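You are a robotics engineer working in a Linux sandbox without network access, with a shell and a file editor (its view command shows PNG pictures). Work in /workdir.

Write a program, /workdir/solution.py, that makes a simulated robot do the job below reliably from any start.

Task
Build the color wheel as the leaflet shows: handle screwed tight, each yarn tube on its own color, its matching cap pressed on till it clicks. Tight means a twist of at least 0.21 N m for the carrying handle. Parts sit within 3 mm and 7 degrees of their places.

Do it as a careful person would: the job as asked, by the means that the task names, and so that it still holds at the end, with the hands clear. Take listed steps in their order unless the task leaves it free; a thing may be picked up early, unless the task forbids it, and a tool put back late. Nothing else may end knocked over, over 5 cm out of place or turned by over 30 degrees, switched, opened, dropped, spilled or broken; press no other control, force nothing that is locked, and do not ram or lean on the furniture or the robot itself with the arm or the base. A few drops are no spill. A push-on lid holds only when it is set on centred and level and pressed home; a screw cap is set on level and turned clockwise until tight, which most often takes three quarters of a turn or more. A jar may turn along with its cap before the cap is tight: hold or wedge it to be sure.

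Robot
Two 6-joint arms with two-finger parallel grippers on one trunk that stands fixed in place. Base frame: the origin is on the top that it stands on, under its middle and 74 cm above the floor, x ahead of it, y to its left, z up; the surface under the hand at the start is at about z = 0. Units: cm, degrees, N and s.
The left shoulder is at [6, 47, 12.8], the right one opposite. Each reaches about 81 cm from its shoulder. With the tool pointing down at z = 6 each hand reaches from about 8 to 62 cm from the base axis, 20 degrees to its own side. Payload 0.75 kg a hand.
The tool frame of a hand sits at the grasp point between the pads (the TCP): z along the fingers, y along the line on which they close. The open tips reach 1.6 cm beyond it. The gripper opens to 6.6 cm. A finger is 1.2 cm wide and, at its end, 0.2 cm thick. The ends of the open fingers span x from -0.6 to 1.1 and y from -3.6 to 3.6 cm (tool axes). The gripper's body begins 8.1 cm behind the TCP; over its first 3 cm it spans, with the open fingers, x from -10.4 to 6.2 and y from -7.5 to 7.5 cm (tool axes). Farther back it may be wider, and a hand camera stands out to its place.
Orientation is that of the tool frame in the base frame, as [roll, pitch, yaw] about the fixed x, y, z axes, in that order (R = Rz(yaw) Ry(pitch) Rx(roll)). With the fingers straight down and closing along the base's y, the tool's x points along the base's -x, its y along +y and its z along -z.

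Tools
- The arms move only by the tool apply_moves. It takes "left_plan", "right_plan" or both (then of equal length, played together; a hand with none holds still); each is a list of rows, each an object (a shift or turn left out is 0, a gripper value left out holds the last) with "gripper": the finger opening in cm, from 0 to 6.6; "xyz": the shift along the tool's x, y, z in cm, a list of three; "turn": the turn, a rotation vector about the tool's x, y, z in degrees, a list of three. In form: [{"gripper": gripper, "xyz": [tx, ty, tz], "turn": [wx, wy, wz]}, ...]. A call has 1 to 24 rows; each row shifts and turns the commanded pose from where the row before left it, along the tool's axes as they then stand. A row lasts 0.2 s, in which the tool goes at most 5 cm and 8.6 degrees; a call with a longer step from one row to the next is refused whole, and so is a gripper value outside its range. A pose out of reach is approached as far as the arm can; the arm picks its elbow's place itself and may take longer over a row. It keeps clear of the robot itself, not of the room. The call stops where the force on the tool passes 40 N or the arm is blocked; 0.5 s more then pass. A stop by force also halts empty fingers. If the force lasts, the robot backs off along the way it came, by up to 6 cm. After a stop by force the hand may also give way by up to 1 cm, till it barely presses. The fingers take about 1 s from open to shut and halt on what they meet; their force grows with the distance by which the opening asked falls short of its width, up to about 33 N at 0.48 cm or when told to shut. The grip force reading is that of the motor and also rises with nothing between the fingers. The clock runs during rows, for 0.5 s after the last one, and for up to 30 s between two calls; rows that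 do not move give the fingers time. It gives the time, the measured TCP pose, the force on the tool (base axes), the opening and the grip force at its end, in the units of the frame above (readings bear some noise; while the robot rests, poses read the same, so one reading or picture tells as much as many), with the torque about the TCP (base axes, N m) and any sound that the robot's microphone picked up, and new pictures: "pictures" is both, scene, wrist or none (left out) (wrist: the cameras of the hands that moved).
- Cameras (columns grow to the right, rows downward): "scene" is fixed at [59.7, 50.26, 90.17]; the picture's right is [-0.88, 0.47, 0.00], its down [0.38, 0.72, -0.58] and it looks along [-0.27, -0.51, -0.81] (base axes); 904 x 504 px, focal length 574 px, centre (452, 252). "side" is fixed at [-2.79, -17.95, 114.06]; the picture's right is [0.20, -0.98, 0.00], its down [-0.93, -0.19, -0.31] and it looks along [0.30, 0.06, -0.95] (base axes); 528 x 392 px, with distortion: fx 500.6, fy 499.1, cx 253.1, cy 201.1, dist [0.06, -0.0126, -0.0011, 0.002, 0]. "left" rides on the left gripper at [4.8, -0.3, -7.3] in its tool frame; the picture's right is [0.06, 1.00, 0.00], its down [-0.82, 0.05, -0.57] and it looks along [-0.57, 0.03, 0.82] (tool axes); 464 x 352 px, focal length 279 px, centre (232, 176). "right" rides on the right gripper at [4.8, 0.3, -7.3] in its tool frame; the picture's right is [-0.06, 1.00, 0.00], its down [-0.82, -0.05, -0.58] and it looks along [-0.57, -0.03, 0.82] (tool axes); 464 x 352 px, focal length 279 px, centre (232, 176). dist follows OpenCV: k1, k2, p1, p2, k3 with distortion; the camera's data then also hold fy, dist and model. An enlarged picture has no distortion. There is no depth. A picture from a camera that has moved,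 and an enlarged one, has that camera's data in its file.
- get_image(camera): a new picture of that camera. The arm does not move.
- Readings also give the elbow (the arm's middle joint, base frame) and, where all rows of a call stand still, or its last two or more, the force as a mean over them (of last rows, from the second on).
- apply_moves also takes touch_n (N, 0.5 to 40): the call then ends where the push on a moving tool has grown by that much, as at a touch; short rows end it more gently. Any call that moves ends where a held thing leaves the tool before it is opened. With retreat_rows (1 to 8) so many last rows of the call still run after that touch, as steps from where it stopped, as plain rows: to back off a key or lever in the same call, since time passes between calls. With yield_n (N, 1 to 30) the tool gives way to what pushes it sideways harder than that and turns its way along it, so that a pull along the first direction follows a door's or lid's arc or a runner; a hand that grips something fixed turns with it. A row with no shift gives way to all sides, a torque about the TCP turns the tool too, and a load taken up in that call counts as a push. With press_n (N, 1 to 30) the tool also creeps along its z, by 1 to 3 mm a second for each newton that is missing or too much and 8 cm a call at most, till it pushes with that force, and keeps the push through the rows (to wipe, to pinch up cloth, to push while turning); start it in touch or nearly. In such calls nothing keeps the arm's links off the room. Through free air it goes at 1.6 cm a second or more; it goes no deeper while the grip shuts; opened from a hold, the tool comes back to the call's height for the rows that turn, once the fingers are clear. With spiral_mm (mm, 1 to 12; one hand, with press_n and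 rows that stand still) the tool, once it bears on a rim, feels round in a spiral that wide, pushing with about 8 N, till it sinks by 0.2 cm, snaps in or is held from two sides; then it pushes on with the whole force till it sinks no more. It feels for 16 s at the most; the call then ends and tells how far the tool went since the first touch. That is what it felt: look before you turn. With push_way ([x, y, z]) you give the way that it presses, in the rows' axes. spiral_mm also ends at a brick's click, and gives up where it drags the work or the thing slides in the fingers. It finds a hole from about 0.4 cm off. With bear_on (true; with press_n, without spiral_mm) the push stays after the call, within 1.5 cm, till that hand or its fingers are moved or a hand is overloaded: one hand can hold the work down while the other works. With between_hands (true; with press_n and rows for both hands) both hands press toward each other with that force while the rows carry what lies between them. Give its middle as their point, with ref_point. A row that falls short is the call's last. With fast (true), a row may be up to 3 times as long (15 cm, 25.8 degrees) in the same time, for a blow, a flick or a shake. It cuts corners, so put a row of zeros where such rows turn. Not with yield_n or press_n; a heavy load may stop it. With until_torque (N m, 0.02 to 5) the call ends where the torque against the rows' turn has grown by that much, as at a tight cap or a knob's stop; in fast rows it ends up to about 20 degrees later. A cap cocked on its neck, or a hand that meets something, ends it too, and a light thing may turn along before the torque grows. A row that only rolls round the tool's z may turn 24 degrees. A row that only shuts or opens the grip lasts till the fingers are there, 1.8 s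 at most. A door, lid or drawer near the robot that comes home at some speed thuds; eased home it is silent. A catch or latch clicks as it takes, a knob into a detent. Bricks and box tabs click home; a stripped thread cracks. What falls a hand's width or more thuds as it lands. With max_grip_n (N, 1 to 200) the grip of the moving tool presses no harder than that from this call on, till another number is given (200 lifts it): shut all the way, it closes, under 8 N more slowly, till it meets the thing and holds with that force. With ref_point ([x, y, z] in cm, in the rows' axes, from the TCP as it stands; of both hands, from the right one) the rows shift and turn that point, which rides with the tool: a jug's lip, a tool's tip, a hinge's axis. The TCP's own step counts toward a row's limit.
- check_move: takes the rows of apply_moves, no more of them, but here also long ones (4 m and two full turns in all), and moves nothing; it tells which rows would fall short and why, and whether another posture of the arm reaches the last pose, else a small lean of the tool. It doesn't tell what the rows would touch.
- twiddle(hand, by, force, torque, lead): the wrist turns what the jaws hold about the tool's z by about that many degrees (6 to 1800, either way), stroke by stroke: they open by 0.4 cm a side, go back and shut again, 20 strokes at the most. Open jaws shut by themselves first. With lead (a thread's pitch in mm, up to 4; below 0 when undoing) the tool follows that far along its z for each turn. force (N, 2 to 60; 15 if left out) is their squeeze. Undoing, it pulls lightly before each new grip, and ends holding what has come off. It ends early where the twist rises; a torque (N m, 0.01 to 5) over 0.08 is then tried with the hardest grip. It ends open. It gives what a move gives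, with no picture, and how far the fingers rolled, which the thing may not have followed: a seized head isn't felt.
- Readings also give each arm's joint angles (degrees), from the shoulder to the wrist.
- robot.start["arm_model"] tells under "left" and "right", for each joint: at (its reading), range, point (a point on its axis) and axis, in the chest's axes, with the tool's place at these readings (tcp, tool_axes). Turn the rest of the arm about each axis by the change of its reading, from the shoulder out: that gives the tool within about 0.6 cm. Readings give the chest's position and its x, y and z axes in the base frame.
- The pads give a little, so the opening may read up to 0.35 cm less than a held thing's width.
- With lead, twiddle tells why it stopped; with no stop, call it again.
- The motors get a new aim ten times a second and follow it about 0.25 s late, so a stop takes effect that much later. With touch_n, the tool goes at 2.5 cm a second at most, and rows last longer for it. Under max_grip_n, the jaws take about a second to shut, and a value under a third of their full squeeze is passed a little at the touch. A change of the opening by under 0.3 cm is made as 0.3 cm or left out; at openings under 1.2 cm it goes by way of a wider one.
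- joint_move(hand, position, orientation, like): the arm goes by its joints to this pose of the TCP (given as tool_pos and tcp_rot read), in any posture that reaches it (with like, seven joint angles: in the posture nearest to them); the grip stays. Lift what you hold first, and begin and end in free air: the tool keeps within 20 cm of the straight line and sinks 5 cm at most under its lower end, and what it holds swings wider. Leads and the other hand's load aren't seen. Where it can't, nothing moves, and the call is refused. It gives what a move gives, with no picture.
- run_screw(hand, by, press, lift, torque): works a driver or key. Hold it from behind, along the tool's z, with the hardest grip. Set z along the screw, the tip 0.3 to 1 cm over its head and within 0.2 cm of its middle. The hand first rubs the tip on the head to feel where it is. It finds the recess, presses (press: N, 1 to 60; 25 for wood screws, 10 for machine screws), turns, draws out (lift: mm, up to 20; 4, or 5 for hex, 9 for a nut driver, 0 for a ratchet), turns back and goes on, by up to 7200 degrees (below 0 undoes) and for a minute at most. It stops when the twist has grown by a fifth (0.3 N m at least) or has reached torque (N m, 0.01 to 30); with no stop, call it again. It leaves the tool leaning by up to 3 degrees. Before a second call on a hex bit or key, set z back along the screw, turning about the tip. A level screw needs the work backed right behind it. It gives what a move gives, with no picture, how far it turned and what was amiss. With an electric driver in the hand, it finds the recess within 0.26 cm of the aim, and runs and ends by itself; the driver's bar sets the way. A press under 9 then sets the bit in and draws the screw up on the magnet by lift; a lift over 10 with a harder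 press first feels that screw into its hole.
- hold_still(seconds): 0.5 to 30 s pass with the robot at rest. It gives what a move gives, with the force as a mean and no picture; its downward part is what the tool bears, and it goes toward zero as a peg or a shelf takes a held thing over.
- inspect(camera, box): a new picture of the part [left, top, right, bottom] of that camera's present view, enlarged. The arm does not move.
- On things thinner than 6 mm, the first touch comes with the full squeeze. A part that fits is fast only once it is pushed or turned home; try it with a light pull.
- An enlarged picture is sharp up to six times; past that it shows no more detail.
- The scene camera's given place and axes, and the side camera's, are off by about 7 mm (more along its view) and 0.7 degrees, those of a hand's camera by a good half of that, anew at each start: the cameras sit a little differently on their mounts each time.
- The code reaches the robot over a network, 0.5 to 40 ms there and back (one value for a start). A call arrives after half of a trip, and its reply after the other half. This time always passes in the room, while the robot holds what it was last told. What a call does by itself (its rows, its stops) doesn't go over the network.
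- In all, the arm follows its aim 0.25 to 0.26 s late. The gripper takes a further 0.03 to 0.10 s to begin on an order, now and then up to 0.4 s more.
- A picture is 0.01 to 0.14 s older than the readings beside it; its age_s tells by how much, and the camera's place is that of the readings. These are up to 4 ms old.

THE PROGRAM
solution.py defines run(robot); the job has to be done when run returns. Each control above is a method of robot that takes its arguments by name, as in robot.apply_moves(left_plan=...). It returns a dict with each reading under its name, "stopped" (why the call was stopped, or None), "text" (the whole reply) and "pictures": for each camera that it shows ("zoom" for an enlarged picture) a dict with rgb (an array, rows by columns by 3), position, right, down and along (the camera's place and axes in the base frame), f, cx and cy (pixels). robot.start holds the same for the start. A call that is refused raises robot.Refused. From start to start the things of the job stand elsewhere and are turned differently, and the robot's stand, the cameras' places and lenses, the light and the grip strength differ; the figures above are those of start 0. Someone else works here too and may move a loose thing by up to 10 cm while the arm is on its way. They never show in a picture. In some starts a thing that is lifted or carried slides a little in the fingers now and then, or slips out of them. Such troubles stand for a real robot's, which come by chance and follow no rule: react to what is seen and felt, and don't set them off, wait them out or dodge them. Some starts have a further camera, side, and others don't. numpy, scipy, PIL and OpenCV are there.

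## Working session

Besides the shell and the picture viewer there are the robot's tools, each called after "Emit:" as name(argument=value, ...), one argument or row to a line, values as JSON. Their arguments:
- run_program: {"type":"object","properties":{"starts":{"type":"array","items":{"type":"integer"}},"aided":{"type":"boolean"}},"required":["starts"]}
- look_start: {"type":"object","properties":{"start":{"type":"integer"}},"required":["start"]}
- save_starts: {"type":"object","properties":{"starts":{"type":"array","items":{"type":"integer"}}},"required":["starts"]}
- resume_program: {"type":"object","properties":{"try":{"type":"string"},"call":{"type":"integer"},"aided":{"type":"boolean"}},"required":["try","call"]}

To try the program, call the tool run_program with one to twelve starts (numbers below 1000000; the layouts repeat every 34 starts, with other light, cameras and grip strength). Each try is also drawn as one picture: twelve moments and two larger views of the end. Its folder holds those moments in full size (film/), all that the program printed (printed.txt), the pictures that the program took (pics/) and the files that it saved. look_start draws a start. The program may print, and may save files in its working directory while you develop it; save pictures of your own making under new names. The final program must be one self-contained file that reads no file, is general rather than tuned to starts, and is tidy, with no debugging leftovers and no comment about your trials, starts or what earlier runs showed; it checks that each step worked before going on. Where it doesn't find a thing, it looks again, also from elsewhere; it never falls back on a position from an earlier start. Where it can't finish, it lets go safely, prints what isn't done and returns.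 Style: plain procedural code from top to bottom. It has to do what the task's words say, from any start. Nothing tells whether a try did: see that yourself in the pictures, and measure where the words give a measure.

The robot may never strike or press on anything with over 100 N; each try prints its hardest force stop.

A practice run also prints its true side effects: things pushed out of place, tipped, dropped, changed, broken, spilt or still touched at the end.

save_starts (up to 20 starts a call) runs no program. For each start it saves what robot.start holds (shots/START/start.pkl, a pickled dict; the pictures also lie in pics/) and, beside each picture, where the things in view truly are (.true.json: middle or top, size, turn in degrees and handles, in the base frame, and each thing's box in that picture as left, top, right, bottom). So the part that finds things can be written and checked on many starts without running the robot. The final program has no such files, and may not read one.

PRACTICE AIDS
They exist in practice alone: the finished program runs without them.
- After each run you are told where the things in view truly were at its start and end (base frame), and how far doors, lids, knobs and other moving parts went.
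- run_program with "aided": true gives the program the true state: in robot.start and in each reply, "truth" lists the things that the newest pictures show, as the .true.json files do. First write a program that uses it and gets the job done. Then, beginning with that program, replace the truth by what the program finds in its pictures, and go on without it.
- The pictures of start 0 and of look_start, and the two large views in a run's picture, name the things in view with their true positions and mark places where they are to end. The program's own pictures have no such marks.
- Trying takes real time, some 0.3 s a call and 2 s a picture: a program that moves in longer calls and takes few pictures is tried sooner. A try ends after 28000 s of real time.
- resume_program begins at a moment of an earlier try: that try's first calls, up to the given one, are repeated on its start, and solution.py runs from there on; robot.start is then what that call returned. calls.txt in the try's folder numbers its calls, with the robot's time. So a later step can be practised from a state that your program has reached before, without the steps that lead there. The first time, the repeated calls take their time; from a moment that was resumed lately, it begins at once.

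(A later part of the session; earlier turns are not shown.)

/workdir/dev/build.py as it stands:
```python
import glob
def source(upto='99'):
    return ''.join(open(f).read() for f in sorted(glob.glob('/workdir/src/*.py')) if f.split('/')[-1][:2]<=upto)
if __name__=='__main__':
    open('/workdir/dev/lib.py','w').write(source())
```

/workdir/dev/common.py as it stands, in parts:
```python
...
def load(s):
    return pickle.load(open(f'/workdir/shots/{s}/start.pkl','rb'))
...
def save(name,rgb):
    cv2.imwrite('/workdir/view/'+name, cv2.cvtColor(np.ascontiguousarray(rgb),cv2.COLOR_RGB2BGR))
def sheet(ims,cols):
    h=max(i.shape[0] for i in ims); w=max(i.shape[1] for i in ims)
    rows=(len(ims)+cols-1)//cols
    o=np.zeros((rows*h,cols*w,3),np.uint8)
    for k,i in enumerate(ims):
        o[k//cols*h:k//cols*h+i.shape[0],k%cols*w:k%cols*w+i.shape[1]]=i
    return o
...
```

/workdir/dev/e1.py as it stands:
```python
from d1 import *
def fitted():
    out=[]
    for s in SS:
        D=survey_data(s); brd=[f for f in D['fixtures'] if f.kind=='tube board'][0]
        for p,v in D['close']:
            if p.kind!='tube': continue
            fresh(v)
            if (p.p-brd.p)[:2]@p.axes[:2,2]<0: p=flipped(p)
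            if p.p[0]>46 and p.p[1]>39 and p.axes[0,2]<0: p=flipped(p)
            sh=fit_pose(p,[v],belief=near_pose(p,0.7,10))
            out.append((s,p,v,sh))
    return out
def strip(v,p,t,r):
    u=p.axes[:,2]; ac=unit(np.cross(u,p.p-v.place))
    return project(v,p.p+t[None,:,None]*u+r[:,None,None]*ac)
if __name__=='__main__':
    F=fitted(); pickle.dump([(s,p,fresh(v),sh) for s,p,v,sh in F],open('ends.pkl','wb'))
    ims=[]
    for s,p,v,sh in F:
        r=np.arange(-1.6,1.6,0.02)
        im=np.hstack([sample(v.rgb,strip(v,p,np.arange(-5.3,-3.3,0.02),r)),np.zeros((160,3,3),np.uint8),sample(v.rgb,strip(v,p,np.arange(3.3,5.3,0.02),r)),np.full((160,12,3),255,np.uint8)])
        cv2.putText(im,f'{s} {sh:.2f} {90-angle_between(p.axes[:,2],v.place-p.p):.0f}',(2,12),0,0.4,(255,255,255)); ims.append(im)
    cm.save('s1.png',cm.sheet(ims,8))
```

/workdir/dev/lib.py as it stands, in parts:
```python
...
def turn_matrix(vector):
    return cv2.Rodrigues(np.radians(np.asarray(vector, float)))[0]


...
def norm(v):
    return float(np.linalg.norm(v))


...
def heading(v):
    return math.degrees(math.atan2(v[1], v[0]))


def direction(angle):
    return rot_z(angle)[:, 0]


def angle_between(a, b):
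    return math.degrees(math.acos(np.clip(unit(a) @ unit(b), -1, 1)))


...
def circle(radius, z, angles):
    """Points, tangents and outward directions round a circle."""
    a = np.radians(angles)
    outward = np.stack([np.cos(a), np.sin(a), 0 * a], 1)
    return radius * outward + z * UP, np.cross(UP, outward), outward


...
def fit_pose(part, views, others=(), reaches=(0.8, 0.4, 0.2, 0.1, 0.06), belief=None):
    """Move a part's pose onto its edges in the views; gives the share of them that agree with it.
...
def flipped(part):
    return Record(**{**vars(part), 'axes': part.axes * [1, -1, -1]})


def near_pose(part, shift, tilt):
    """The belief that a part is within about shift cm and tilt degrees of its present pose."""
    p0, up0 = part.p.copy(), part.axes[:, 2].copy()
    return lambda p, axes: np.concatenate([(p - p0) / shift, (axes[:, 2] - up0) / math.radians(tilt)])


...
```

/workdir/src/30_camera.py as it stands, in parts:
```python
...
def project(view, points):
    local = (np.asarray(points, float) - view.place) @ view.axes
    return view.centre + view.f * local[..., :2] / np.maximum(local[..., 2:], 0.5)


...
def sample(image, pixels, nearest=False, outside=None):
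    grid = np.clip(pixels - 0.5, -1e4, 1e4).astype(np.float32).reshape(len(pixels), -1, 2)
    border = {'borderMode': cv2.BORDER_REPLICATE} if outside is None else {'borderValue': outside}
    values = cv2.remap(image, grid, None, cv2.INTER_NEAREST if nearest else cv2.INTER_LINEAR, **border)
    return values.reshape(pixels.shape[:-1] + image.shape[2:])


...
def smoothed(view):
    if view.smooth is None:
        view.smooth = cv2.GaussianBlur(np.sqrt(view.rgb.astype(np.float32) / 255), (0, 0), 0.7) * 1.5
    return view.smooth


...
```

```bash
cd /workdir; cat dev/xp.py; cat dev/l1.py; python dev/l1.py | head -80
```

```text
# helpers for experiments
from lib import *
import pickle, time
np.set_printoptions(precision=2,suppress=True,linewidth=200)
def truth_of(reply):
    t=reply['truth']; t=t if isinstance(t,list) else t['things']
    return {x['name']:x for x in t}
def rough_allowed(arm):
    def f(q):
        p,R=pose_at(arm,q)
        pts=[p,p-HAND*R[:,2],p+R@[-10.4,0,-9],p+R@[6.2,0,-9]]
        return min(x[2] for x in pts)>17 and max(x[0] for x in pts)<48 and min(np.hypot(*x[:2]) for x in pts)>17
    return f
def jm(arm,q):
    aim=aims_for(arm,[q-arm.error[:6]])[0]
    p,R=forward(SHOULDER[arm.name],aim)
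    r=arm.robot.joint_move(hand=arm.name,position=p.tolist(),orientation=Rotation.from_matrix(R).as_euler('xyz',degrees=True).tolist(),like=np.insert(aim*JOINT_SIGN[arm.name],2,0).tolist())
    arm.aim=aim; take_readings(arm,r); take_readings(arm.other,r); return r
def go(arm,q,**k):
    n=max(2,int(np.abs(q-arm.q).max()/3))
    return follow(arm,[arm.q+(q-arm.q)*t for t in np.arange(1,n+1)/n],**{'step':6,'turn':14,**k})
def startup(robot,names=('left','right'),count=8):
    arms=[new_arm(robot,h) for h in ('left','right')]; arms[0].other,arms[1].other=arms[1],arms[0]
    for a in arms: jm(a,PARKED)
    wheel,share=spot_wheel(as_view(robot.get_image(camera='scene')['pictures']['scene']),(28,0),25)
    S=[]
    for a in arms:
        if a.name not in names: continue
        for q in telling_postures(a,wheel,count,rough_allowed(a),0):
            r=go(a,q,rest=1); v=look(a); m=match_pattern(v,wheel)
            if m: S.append((v,m[0])); wh=m[1]
        go(a,PARKED)
    wheel,ms=solve_calibration(arms,S,wh)
    print('calib',len(S),wheel,np.max(ms).round(2),r['time_s'])
    return arms,wheel,S

def solve_fixed(arms,S,wheel):
    size=len(ERROR_SPREAD)
    def res(x):
        E={a.name:x[k*size:(k+1)*size]*ERROR_SPREAD for k,a in enumerate(arms)}
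        for v,_ in S: apply_calibration(v,E[v.hand])
        return np.concatenate([edge_misses(v,wheel,e)/0.9 for v,e in S]+[x])
    x=least_squares(res,np.concatenate([a.error/ERROR_SPREAD for a in arms]),loss='soft_l1',max_nfev=12).x
    for k,a in enumerate(arms): a.error=x[k*size:(k+1)*size]*ERROR_SPREAD; update_pose(a)
def resume(robot,path):
    arms=[new_arm(robot,h) for h in ('left','right')]; arms[0].other,arms[1].other=arms[1],arms[0]
    D=pickle.load(open(path,'rb'))
    for a,e in zip(arms,D['err']): a.error=e; update_pose(a)
    return arms,D['wheel']
def TT(robot,cam='scene'):
    T=truth_of(robot.get_image(camera=cam))
    return T
def show(T,*names):
    for n in names:
        for k,t in T.items():
            if n in k: print('  ',k,t['centre'],'yaw',t['yaw'],'tilt',t['tilt'])
def zoom(arm,k=2,c=(232,176)):
    w,h=232/k,176/k
    return arm.robot.inspect(camera=arm.name,box=[c[0]-w,c[1]-h,c[0]+w,c[1]+h])
def descend(arm,p,ax,hs=(3,1.5,0.6,0)):
    for h in hs:
        glide(arm,p+h*UP,ax,step=2,rest=1)
    return arm.p-p
def radial(arm,p): return heading(p-shoulder_of(arm))
def closeup(arm,point,half):
    p,R=hand_camera(arm.name,arm.error,arm.q)
    loc=(point-p)@R; c=np.array([232,176])+279*loc[:2]/loc[2]
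    k=float(np.clip(176/(279*half/loc[2]),1,6)); w=np.array([232,176])/k
    c=np.clip(c,w,np.array([464,352])-w)
    r=arm.robot.inspect(camera=arm.name,box=[float(x) for x in (*(c-w),*(c+w))])
    return hand_view(arm,r['pictures']['zoom'])
def viewpose(arm,point,az,tilt,dist,off=12):
    # camera at dist from point, in direction az/tilt
    best=None
    for roll in range(0,360,20):
        gaze=rot_z(az)@rot_y(180+tilt)@rot_z(roll)
        axes=gaze@rot_y(35-off); place=point-dist*gaze[:,2]
        q=joints_for(arm,place-axes@CAMERA_PLACE[arm.name],axes)
        if comfortable(q):
            p,R=pose_at(arm,q); pts=[p,p-HAND*R[:,2],p+R@[-11,0,-9],p+R@[6.2,0,-9],p+R@[0,7.5,-8],p+R@[0,-7.5,-8]]
            if min(x[2] for x in pts)<12.5 or max(x[0]-0.3*x[2] for x in pts)>47: continue
            c=np.abs(q-arm.q).max()
            if best is None or c<best[0]: best=(c,q)
    return None if best is None else best[1]
def part_of(n,t):
    w=n.split(); kind={'tube':'tube','cap':'cap','spacer':'spacer','handle':'handle','plate':'plate'}[w[-1]]
    return new_part(kind,w[0] if w[0] in COLORS else None,np.array(t['centre'],float),np.eye(3))
HALF={'plate':11,'tube':5.5,'cap':2.8,'spacer':3.6,'handle':4.5}
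def locate(arm,n,t,views=((180,30),(90,15))):
    c=np.array(t['centre']); p0=part_of(n,t); vs=[]
    for az,tilt in views:
        q=viewpose(arm,c,az,tilt,25)
        if q is not None: go(arm,q,rest=1); vs.append(closeup(arm,c,HALF[p0.kind]))
    best=None
    for h in (range(0,360,30) if t['tilt']>10 else [0]):
        p=part_of(n,t); p.axes=rot_z(h)@rot_y(t['tilt']) if t['tilt']>10 else rot_z(t['yaw']+30)
        s=fit_pose(p,vs)
        if best is None or s>best[0]: best=(s,p)
    print('located',n,round(best[0],2),best[1].p,best[1].axes[:,2]); return best[1]
def hold(arm,part): arm.held=Record(part=part,p=(part.p-arm.p)@arm.axes,axes=arm.axes.T@part.axes)
def inhand(arm):
    h=arm.held; part=h.part; part.p=arm.p+arm.axes@h.p; part.axes=arm.axes@h.axes
    v=closeup(arm,part.p,HALF[part.kind]*0.85); P,A=v.tool
    b=lambda p,axes:[(p-P)@A[:,1]/0.05,axes[:,2]@A[:,1]/0.02]
    s=fit_pose(part,[v],belief=b,reaches=(0.5,0.25,0.1,0.06)); h.p=(part.p-P)@A; h.axes=A.T@part.axes
    print('inhand',part.name,round(s,2),h.p,h.axes[:,2]*57.3,'yaw',round(heading(h.axes[:,0]),1)); return v
def tool_for(arm,p,axes):
    A=axes@arm.held.axes.T; return p-A@arm.held.p,A
def upright(arm,yaw):
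    A=tool_down(yaw); return turn_onto(A@arm.held.axes[:,2],UP)@A@arm.held.axes
def part_now(arm): return arm.p+arm.axes@arm.held.p
def brief(r):
    skip=('left_','right_','chest','time_s','truth')
    t=r['text']; head=t.split('time_s')[0][:500]
    return head+' | '+' '.join(l[:200] for l in t.split('\n')[1:] if not l.startswith(skip) and 'joints allow' not in l)[:300]
def anchored(v,pl,others):
    q=Record(**vars(pl))
    s=fit_pose(q,[v],others=others,reaches=(0.5,0.25,0.1,0.06),belief=lambda p,a:[*((p-pl.p)/0.3),a[0,2]/0.004,a[1,2]/0.004])
    M=pl.axes@q.axes.T; v.place=pl.p+M@(v.place-q.p); v.axes=M@v.axes; v.tool=(pl.p+M@(v.tool[0]-q.p),M@v.tool[1]); return s,q.p-pl.p
def gauge(sup,qs,part,pl,others,half=9,keep=None):
    vs=[]
    for q in sorted(qs,key=lambda q:np.abs(q-sup.q).max()):
        if np.abs(q-sup.q).max()>3: go(sup,q,rest=1)
        v=closeup(sup,(part.p+pl.p)/2,half); s,d=anchored(v,pl,others+[part]); vs.append(v)
    t=Record(**vars(part)); s2=fit_pose(t,vs,others=others,reaches=(0.6,0.3,0.15,0.08))
    if keep is not None: keep.append((vs,t,pl,others))
    return t,s,s2
from lib import *; import common as cm
for s in range(34):
    T=cm.truth(s); w=T['color wheel base']['centre']
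    d=[np.hypot(w[0]-6,w[1]-y) for y in (47,-47)]
    ly=[f"{n[0]}({t['centre'][0]:.0f},{t['centre'][1]:.0f},{t['tilt']:.0f})" for n,t in T.items() if 'yarn' in n and t['tilt']>5]
    sp=T.get('long spacer'); h=T.get('carrying handle'); p=T.get('tube guide plate')
    f=lambda t: f"({t['centre'][0]:.0f},{t['centre'][1]:.0f},{t['centre'][2]:.1f},{t['tilt']:.0f})" if t else None
    print(s,f'W({w[0]:.0f},{w[1]:.0f}) dL{d[0]:.0f} dR{d[1]:.0f} S{f(sp)} H{f(h)} P{f(p)}',' '.join(ly))
0 W(26,-11) dL62 dR41 S(33,-29,2.9,0) H(45,-33,2.3,87) P(39,-49,2.3,5) r(44,1,90)
1 W(35,1) dL54 dR56 S(45,-29,2.9,0) H(40,-28,2.3,87) P(23,-28,2.1,5) o(50,21,50)
2 W(29,-10) dL62 dR44 S(23,-41,2.9,0) H(19,-34,1.8,94) P(39,-38,2.4,4) g(34,1,82) b(53,24,90)
3 W(20,-16) dL65 dR34 S(30,-30,1.5,90) H(44,-37,2.3,87) P(29,-50,2.5,5) o(53,25,90) y(52,10,90)
4 W(34,2) dL53 dR56 S(33,-22,2.9,0) H(44,-36,2.3,87) P(23,-36,2.1,5) 
5 W(32,10) dL46 dR62 S(22,-5,1.5,90) H(35,-13,2.3,87) P(24,-28,2.2,5) r(26,59,90) g(18,20,90) p(53,38,90)
6 W(25,-6) dL56 dR45 S(22,-26,2.9,0) H(31,-26,2.3,87) P(27,-42,2.4,5) g(52,20,90)
7 W(27,-10) dL61 dR42 S(22,-35,2.9,0) H(20,-43,2.2,85) P(38,-39,2.6,5) o(52,18,90) g(14,25,90) b(53,33,90)
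8 W(34,7) dL49 dR61 S(46,-12,2.9,0) H(45,-27,2.3,87) P(20,-23,1.8,0) 
9 W(25,-1) dL52 dR50 S(31,-15,1.5,90) H(23,-38,2.3,87) P(38,-40,2.6,5) 
10 W(23,-4) dL54 dR46 S(27,-45,2.9,0) H(37,-24,2.0,77) P(41,-42,2.3,5) g(50,19,42) b(53,37,90)
11 W(34,-11) dL64 dR46 S(27,-25,1.5,90) H(36,-31,2.3,87) P(35,-48,2.6,0) y(48,40,90) g(36,1,80)
12 W(22,-12) dL61 dR38 S(48,-25,1.5,90) H(41,-33,2.3,87) P(33,-48,2.6,0) y(47,40,90) b(28,40,90)
13 W(31,-8) dL60 dR46 S(39,-31,2.9,0) H(32,-28,2.3,87) P(37,-45,2.6,0) r(12,6,90) o(52,18,90) b(32,5,82)
14 W(21,9) dL41 dR58 S(22,-5,1.5,90) H(41,-21,2.3,87) P(24,-28,2.1,5) y(36,21,90) b(39,59,90)
15 W(27,-11) dL62 dR42 S(27,-52,2.9,0) H(40,-34,2.3,86) P(41,-51,2.4,5) o(43,0,90)
16 W(27,-10) dL61 dR42 S(30,-33,2.9,0) H(37,-30,2.3,87) P(35,-49,2.6,0) r(51,12,41)
17 W(31,-6) dL59 dR48 S(26,-24,2.9,0) H(27,-32,2.3,87) P(30,-45,2.6,0) r(31,44,90) o(47,5,90) g(45,46,90)
18 W(28,-12) dL63 dR42 S(42,-35,2.9,0) H(44,-42,2.3,87) P(27,-51,2.5,5) o(14,8,90)
19 W(34,-12) dL65 dR45 S(46,-33,2.9,0) H(36,-28,2.2,85) P(27,-48,2.4,5) r(49,1,90) b(35,0,81)
20 W(28,-12) dL63 dR42 S(45,-39,2.9,0) H(20,-38,2.2,84) P(34,-44,2.6,0) y(24,40,90) g(52,18,90) b(12,10,90) p(45,1,90)
21 W(26,-9) dL60 dR43 S(26,-27,1.5,90) H(35,-30,2.2,85) P(36,-49,2.6,0) g(28,41,90) p(38,40,90)
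22 W(28,-14) dL64 dR40 S(22,-30,2.9,0) H(31,-33,2.3,87) P(36,-49,2.6,0) r(21,0,90) y(49,40,90) g(52,34,90) b(33,-0,84)
23 W(29,-2) dL55 dR50 S(42,-25,2.9,0) H(42,-38,2.3,87) P(25,-39,2.1,5) y(54,43,90)
24 W(33,-8) dL61 dR47 S(16,-25,1.5,90) H(46,-24,2.2,85) P(40,-44,2.3,5) o(14,14,90) b(29,44,90)
25 W(24,6) dL44 dR56 S(22,-28,2.9,0) H(30,-20,2.3,87) P(33,-33,2.6,0) p(24,54,90)
26 W(36,-12) dL66 dR46 S(22,-45,2.9,0) H(32,-33,2.3,87) P(40,-49,2.4,5) o(36,0,82)
27 W(31,-7) dL59 dR47 S(19,-25,2.9,0) H(45,-26,2.2,85) P(33,-45,2.6,0) g(28,6,82) b(34,5,80)
28 W(31,-10) dL62 dR45 S(32,-24,1.5,90) H(22,-29,2.2,85) P(38,-47,2.6,0) r(50,8,43) p(53,20,90)
29 W(33,-11) dL64 dR45 S(32,-30,2.9,0) H(44,-29,2.2,87) P(31,-47,2.6,0) r(13,22,90) o(42,40,90)
30 W(32,-15) dL67 dR42 S(21,-33,2.9,0) H(49,-38,1.5,87) P(28,-48,2.4,5) o(52,19,90) y(24,-4,90) g(13,24,90)
31 W(20,-7) dL56 dR42 S(27,-39,2.9,0) H(45,-27,2.3,87) P(40,-45,2.5,5) r(31,44,90) g(32,6,90) b(15,30,90) p(54,37,90)
32 W(32,-5) dL58 dR49 S(21,-29,2.9,0) H(39,-25,2.2,85) P(29,-46,2.6,0) b(34,46,90)
33 W(34,8) dL48 dR61 S(46,-21,2.9,0) H(46,-13,2.2,85) P(25,-29,2.2,5) 
```

View /workdir/start0/pics/000_scene.png

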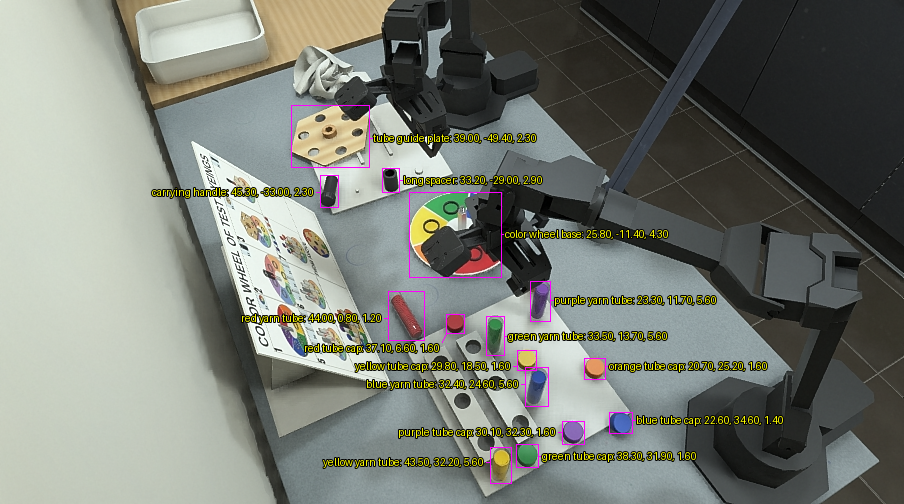

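```bash
cd /workdir/dev; python build.py; cat > e2.py <<'E'
from e1 import *
F=pickle.load(open('ends.pkl','rb'))
ims=[]
for s,p,v,sh in F[::3]:
    r=np.arange(-1.6,1.6,0.02)
    im=np.hstack([sample(v.rgb,strip(v,p,np.arange(-5.3,-3.3,0.02),r)),np.zeros((160,3,3),np.uint8),sample(v.rgb,strip(v,p,np.arange(3.3,5.3,0.02),r)),np.full((160,12,3),255,np.uint8)])
    im=cv2.resize(im,None,fx=1.6,fy=1.6)
    cv2.putText(im,f'{s} {sh:.2f} {90-angle_between(p.axes[:,2],v.place-p.p):.0f}',(2,12),0,0.4,(255,255,255)); ims.append(im)
cm.save('s1.png',cm.sheet(ims,5))
E
python e2.py
```

```text
(no output)
```

View /workdir/view/s1.png

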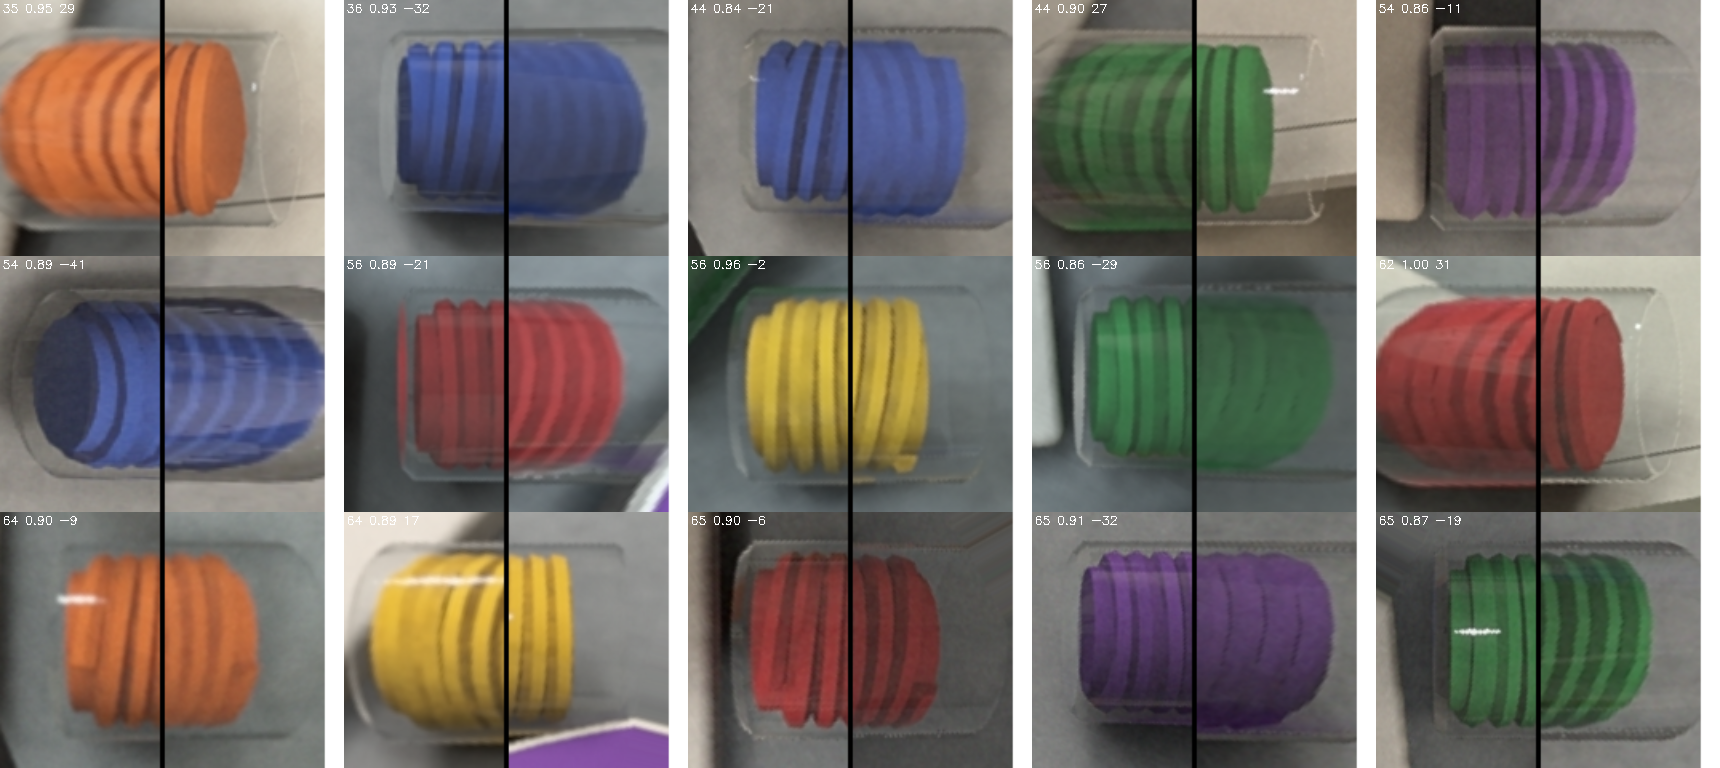

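```bash
cd /workdir/dev; cat > e3.py <<'E'
from e1 import *
F=pickle.load(open('ends.pkl','rb'))
def wall_profile(view,tube,end,beyond):
    eye=(view.place-tube.p)@tube.axes
    half=math.degrees(math.acos(1.25/math.hypot(eye[0],eye[1])))
    out=np.array([direction(heading(eye)+s) for s in (-half,half)])
    z=-0.185+end*(4.165+np.linspace(*beyond,12))
    local=np.arange(1.1,1.42,0.015)[None,:,None,None]*out[:,None,None]+z[:,None]*UP
    px=project(view,tube.p+local@tube.axes.T)
    im=sample(smoothed(view),px).mean(2)
    return np.diff(im,axis=1)
def arc(view,tube,end,beyond):
    eye=(view.place-tube.p)@tube.axes
    # rim half that lies outermost in the picture
    far=eye[2]*end>4.75
    ang=heading(eye)+(180 if far else 0)+np.arange(-60,61,5.)
    z=-0.185+end*(4.165+np.arange(*beyond,0.015))
    local=circle(1.2,0,ang)[0][None]+z[:,None,None]*UP
    im=sample(smoothed(view),project(view,tube.p+local@tube.axes.T)).mean(1)
    return np.linalg.norm(np.diff(im,axis=0),axis=-1)
for s,p,v,sh in F:
    o=[]
    for end in (-1,1):
        near=wall_profile(v,p,end,(-0.1,0.2)); far=wall_profile(v,p,end,(0.42,0.68))
        n0=near-near.mean(1,keepdims=True); f0=far-far.mean(1,keepdims=True)
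        o.append([(n0*f0).sum()/(n0*n0).sum(),(n0*f0).sum()/np.sqrt((n0*n0).sum()*(f0*f0).sum()),np.sqrt((f0*f0).sum()/(n0*n0).sum()), arc(v,p,end,(0.22,0.52)).max()*100,arc(v,p,end,(0.6,0.95)).max()*100])
    o=np.array(o)
    print(s,p.color[:3],f'{90-angle_between(p.axes[:,2],v.place-p.p):4.0f}',o[0],o[1],(o[1]-o[0])[:3], round(math.log(o[0,3]/o[0,4]*o[1,4]/o[1,3]),2))
E
python e3.py
```

```text
35 ora   29 [1.03 0.71 1.44 0.55 0.23] [0.9  0.94 0.95 0.73 1.58] [-0.13  0.23 -0.49] 1.64
35 ora   17 [-0.13 -0.37  0.36  1.58  0.5 ] [0.66 0.65 1.01 0.34 0.92] [0.79 1.02 0.65] 2.14
36 blu  -22 [0.05 0.09 0.51 1.08 2.73] [0.79 0.69 1.15 0.39 0.65] [0.74 0.6  0.65] -0.41
36 blu  -32 [-0.03 -0.22  0.13  0.83  0.32] [0.69 0.74 0.94 0.15 0.78] [0.72 0.96 0.8 ] 2.6
36 gre  -12 [-0.02 -0.28  0.07  3.04  1.5 ] [1.03 0.95 1.08 2.27 1.16] [1.05 1.23 1.01] 0.03
36 gre  -33 [0.02 0.07 0.27 5.07 0.52] [0.69 0.87 0.8  0.33 1.33] [0.68 0.8  0.53] 3.67
44 blu  -21 [0.01 0.05 0.25 0.87 3.2 ] [1.06 0.84 1.26 0.53 0.78] [1.05 0.79 1.01] -0.92
44 blu  -29 [0.01 0.07 0.16 0.45 0.34] [0.8  0.69 1.16 0.34 0.59] [0.79 0.62 1.  ] 0.83
44 gre   37 [0.41 0.72 0.57 1.   0.7 ] [0.99 0.92 1.07 0.7  0.86] [0.58 0.2  0.5 ] 0.56
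44 gre   27 [0.17 0.37 0.46 2.89 0.83] [0.87 0.94 0.93 0.42 0.77] [0.71 0.58 0.47] 1.86
54 yel   -4 [-0.08 -0.5   0.16  0.48  3.04] [1.17 0.98 1.2  0.4  1.61] [1.25 1.47 1.05] -0.46
54 yel    5 [0.16 0.56 0.28 4.59 2.28] [0.73 0.88 0.83 0.47 1.11] [0.58 0.31 0.56] 1.56
54 pur  -11 [0.02 0.04 0.56 6.07 0.34] [0.96 0.94 1.02 0.2  0.75] [0.93 0.9  0.46] 4.18
54 pur  -41 [-0.07 -0.13  0.56  3.28  2.1 ] [0.97 0.91 1.07 0.17 1.72] [1.05 1.05 0.51] 2.74
54 blu  -17 [0.01 0.08 0.18 2.09 0.45] [1.   0.98 1.02 0.21 4.08] [0.99 0.9  0.84] 4.5
54 blu  -41 [0.03 0.08 0.32 1.62 1.2 ] [0.9  0.89 1.01 0.28 2.72] [0.87 0.81 0.69] 2.58
54 gre    1 [-0.02 -0.35  0.06  2.26  0.7 ] [0.48 0.75 0.65 0.6  1.19] [0.5  1.1  0.59] 1.85
54 gre   -7 [-0.01 -0.09  0.09  3.25  1.58] [0.73 0.76 0.96 0.39 0.84] [0.74 0.85 0.87] 1.49
56 red  -21 [0.   0.06 0.08 4.48 3.26] [0.72 0.73 0.99 0.39 2.1 ] [0.71 0.67 0.91] 1.99
56 red  -41 [-0.12 -0.54  0.22  1.05  6.01] [0.45 0.71 0.64 1.32 1.13] [0.57 1.25 0.42] -1.89
56 yel  -15 [-0.04 -0.24  0.17  1.08  0.24] [1.11 0.95 1.16 0.37 0.5 ] [1.15 1.2  0.99] 1.8
56 yel   -2 [0.09 0.26 0.36 4.24 0.38] [0.71 0.75 0.94 0.15 0.44] [0.61 0.49 0.58] 3.51
56 blu  -17 [-0.01 -0.08  0.14  3.71  0.3 ] [-0.53 -0.58  0.91  0.28  1.09] [-0.51 -0.5   0.77] 3.88
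56 blu  -37 [-0.13 -0.09  1.54  4.51  0.27] [0.02 0.02 1.32 0.11 1.27] [ 0.16  0.11 -0.21] 5.25
56 gre  -29 [-0.02 -0.03  0.47  7.9   2.51] [0.36 0.33 1.11 0.23 0.14] [0.38 0.36 0.64] 0.66
56 gre  -44 [0.2  0.33 0.62 3.21 0.95] [0.95 0.74 1.28 0.07 0.71] [0.75 0.42 0.66] 3.47
62 red   41 [1.09 0.9  1.21 1.09 0.6 ] [1.02 0.85 1.21 1.05 1.13] [-0.07 -0.06  0.  ] 0.67
62 red   31 [0.46 0.48 0.96 1.1  1.  ] [0.53 0.73 0.73 0.37 1.21] [ 0.07  0.25 -0.23] 1.28
62 pur   -5 [0.06 0.19 0.33 1.94 1.15] [1.13 0.76 1.48 0.47 0.69] [1.06 0.56 1.15] 0.91
62 pur  -30 [0.13 0.45 0.29 1.43 7.77] [0.85 0.64 1.32 0.16 0.36] [0.72 0.19 1.03] -0.86
64 ora   -9 [0.1  0.16 0.61 1.46 5.89] [1.19 0.87 1.37 0.48 0.46] [1.09 0.71 0.76] -1.45
64 ora  -17 [0.07 0.31 0.23 3.07 1.41] [0.45 0.43 1.03 0.29 0.54] [0.37 0.12 0.8 ] 1.4
64 yel    0 [-0.02 -0.18  0.13  3.46  1.19] [-0.56 -0.39  1.44  0.27  0.21] [-0.53 -0.21  1.31] 0.81
64 yel   17 [-0.08 -0.21  0.38  0.91  0.73] [-0.41 -0.6   0.68  0.45  0.64] [-0.33 -0.4   0.3 ] 0.57
64 gre  -23 [0.27 0.63 0.42 4.52 0.69] [1.13 0.96 1.17 0.13 1.02] [0.86 0.33 0.75] 3.97
64 gre  -37 [0.74 0.94 0.79 2.52 2.08] [1.04 0.88 1.18 0.08 1.17] [ 0.3  -0.06  0.39] 2.86
65 red   -6 [-0.04 -0.17  0.24  8.09  3.13] [0.75 0.77 0.97 0.25 1.08] [0.79 0.94 0.73] 2.42
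65 red   31 [0.89 0.6  1.48 1.38 0.66] [0.8  0.77 1.03 0.14 0.06] [-0.09  0.17 -0.45] -0.1
65 pur    5 [0.11 0.32 0.34 1.28 0.28] [ 0.59  0.83  0.7   0.62 10.05] [0.48 0.51 0.36] 4.31
65 pur  -32 [-0.   -0.    0.22  0.44  0.21] [0.3  0.43 0.7  0.27 0.3 ] [0.3  0.43 0.48] 0.83
65 blu  -24 [0.1  0.26 0.39 3.79 0.23] [0.79 0.77 1.03 0.26 0.85] [0.69 0.51 0.64] 3.99
65 blu  -43 [0.81 0.87 0.94 3.6  1.78] [1.03 0.85 1.2  0.15 0.29] [ 0.21 -0.01  0.26] 1.38
65 gre  -19 [0.06 0.06 0.98 2.93 4.07] [0.86 0.96 0.9  0.18 1.3 ] [ 0.8   0.89 -0.08] 1.63
65 gre  -43 [0.66 0.7  0.94 3.41 5.09] [1.03 0.95 1.08 0.15 0.18] [0.37 0.24 0.14] -0.25
```

```bash
cd /workdir/dev; cat > e4.py <<'E'
from e1 import *
F=pickle.load(open('ends.pkl','rb'))
def openness(view, tube, end):
    """How much one end of a tube looks like the open one, where bare wall runs on far past the yarn."""
    eye = (view.place - tube.p) @ tube.axes

    def changes(points):
        picture = sample(smoothed(view), project(view, tube.p + points @ tube.axes.T))
        steps = np.diff(picture.mean(-2), axis=0)
        return steps - steps.mean(0)

    def past_yarn(lengths):
        return (end * (4.165 + lengths) - 0.185)[:, None] * UP

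    half = math.degrees(math.acos(1.25 / math.hypot(eye[0], eye[1])))
    across = np.arange(1.1, 1.42, 0.015)[:, None, None, None] * circle(1, 0, heading(eye) + np.array([-half, half]))[0][:, None]
    near, far = (changes(across + past_yarn(np.linspace(*span, 12))) for span in ((-0.1, 0.2), (0.42, 0.68)))
    arc = circle(1.2, 0, heading(eye) + 180 * (eye[2] * end > 4.75) + np.arange(-60, 61, 5))[0]
    bottom = np.linalg.norm(changes(arc + past_yarn(np.arange(0.22, 0.52, 0.015))[:, None]), axis=-1).max()
    return np.clip((near * far).sum() / norm(near) ** 2, 0, 1) + min(norm(far) / norm(near), 1.2) - 0.5 * math.log(bottom + 0.002)
R=sorted((round(90-angle_between(p.axes[:,2],v.place-p.p)),round(openness(v,p,1)-openness(v,p,-1),2)) for s,p,v,sh in F)
print(R)
rng=np.random.default_rng(0); S=[]
for s,p,v,sh in F:
    if abs(90-angle_between(p.axes[:,2],v.place-p.p))<26:
        for k in range(5):
            q=flipped(p); q.p=p.p+rng.normal(0,.2,3); q.axes=turn_matrix(rng.normal(0,4,3))@q.axes
            fit_pose(q,[v],belief=near_pose(q,0.7,10))
            S.append(openness(v,q,-1)-openness(v,q,1))
print(np.sort(S)[:15].round(2),np.median(S))
E
python e4.py
```

```text
[(-44, np.float32(2.3)), (-43, np.float32(1.24)), (-43, np.float32(1.71)), (-41, np.float32(0.56)), (-41, np.float32(1.89)), (-41, np.float32(2.47)), (-37, np.float32(1.36)), (-37, np.float32(1.64)), (-33, np.float32(2.07)), (-32, np.float32(1.05)), (-32, np.float32(2.16)), (-30, np.float32(2.48)), (-29, np.float32(2.21)), (-29, np.float32(2.77)), (-24, np.float32(2.25)), (-23, np.float32(2.81)), (-22, np.float32(1.99)), (-21, np.float32(2.53)), (-21, np.float32(2.76)), (-19, np.float32(1.84)), (-17, np.float32(1.97)), (-17, np.float32(2.26)), (-17, np.float32(2.85)), (-15, np.float32(2.41)), (-12,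 np.float32(2.29)), (-11, np.float32(2.48)), (-9, np.float32(2.05)), (-7, np.float32(2.95)), (-6, np.float32(3.13)), (-5, np.float32(2.72)), (-4, np.float32(2.27)), (-2, np.float32(2.4)), (0, np.float32(2.2)), (1, np.float32(1.3)), (5, np.float32(1.19)), (5, np.float32(2.18)), (17, np.float32(0.94)), (17, np.float32(2.08)), (27, np.float32(2.02)), (29, np.float32(-0.26)), (31, np.float32(-0.12)), (31, np.float32(0.17)), (37, np.float32(1.35)), (41, np.float32(0.28))]
[-0.09  0.57  0.61  0.65  0.67  0.7   1.08  1.2   1.22  1.23  1.24  1.26  1.28  1.32  1.35] 2.280546
```

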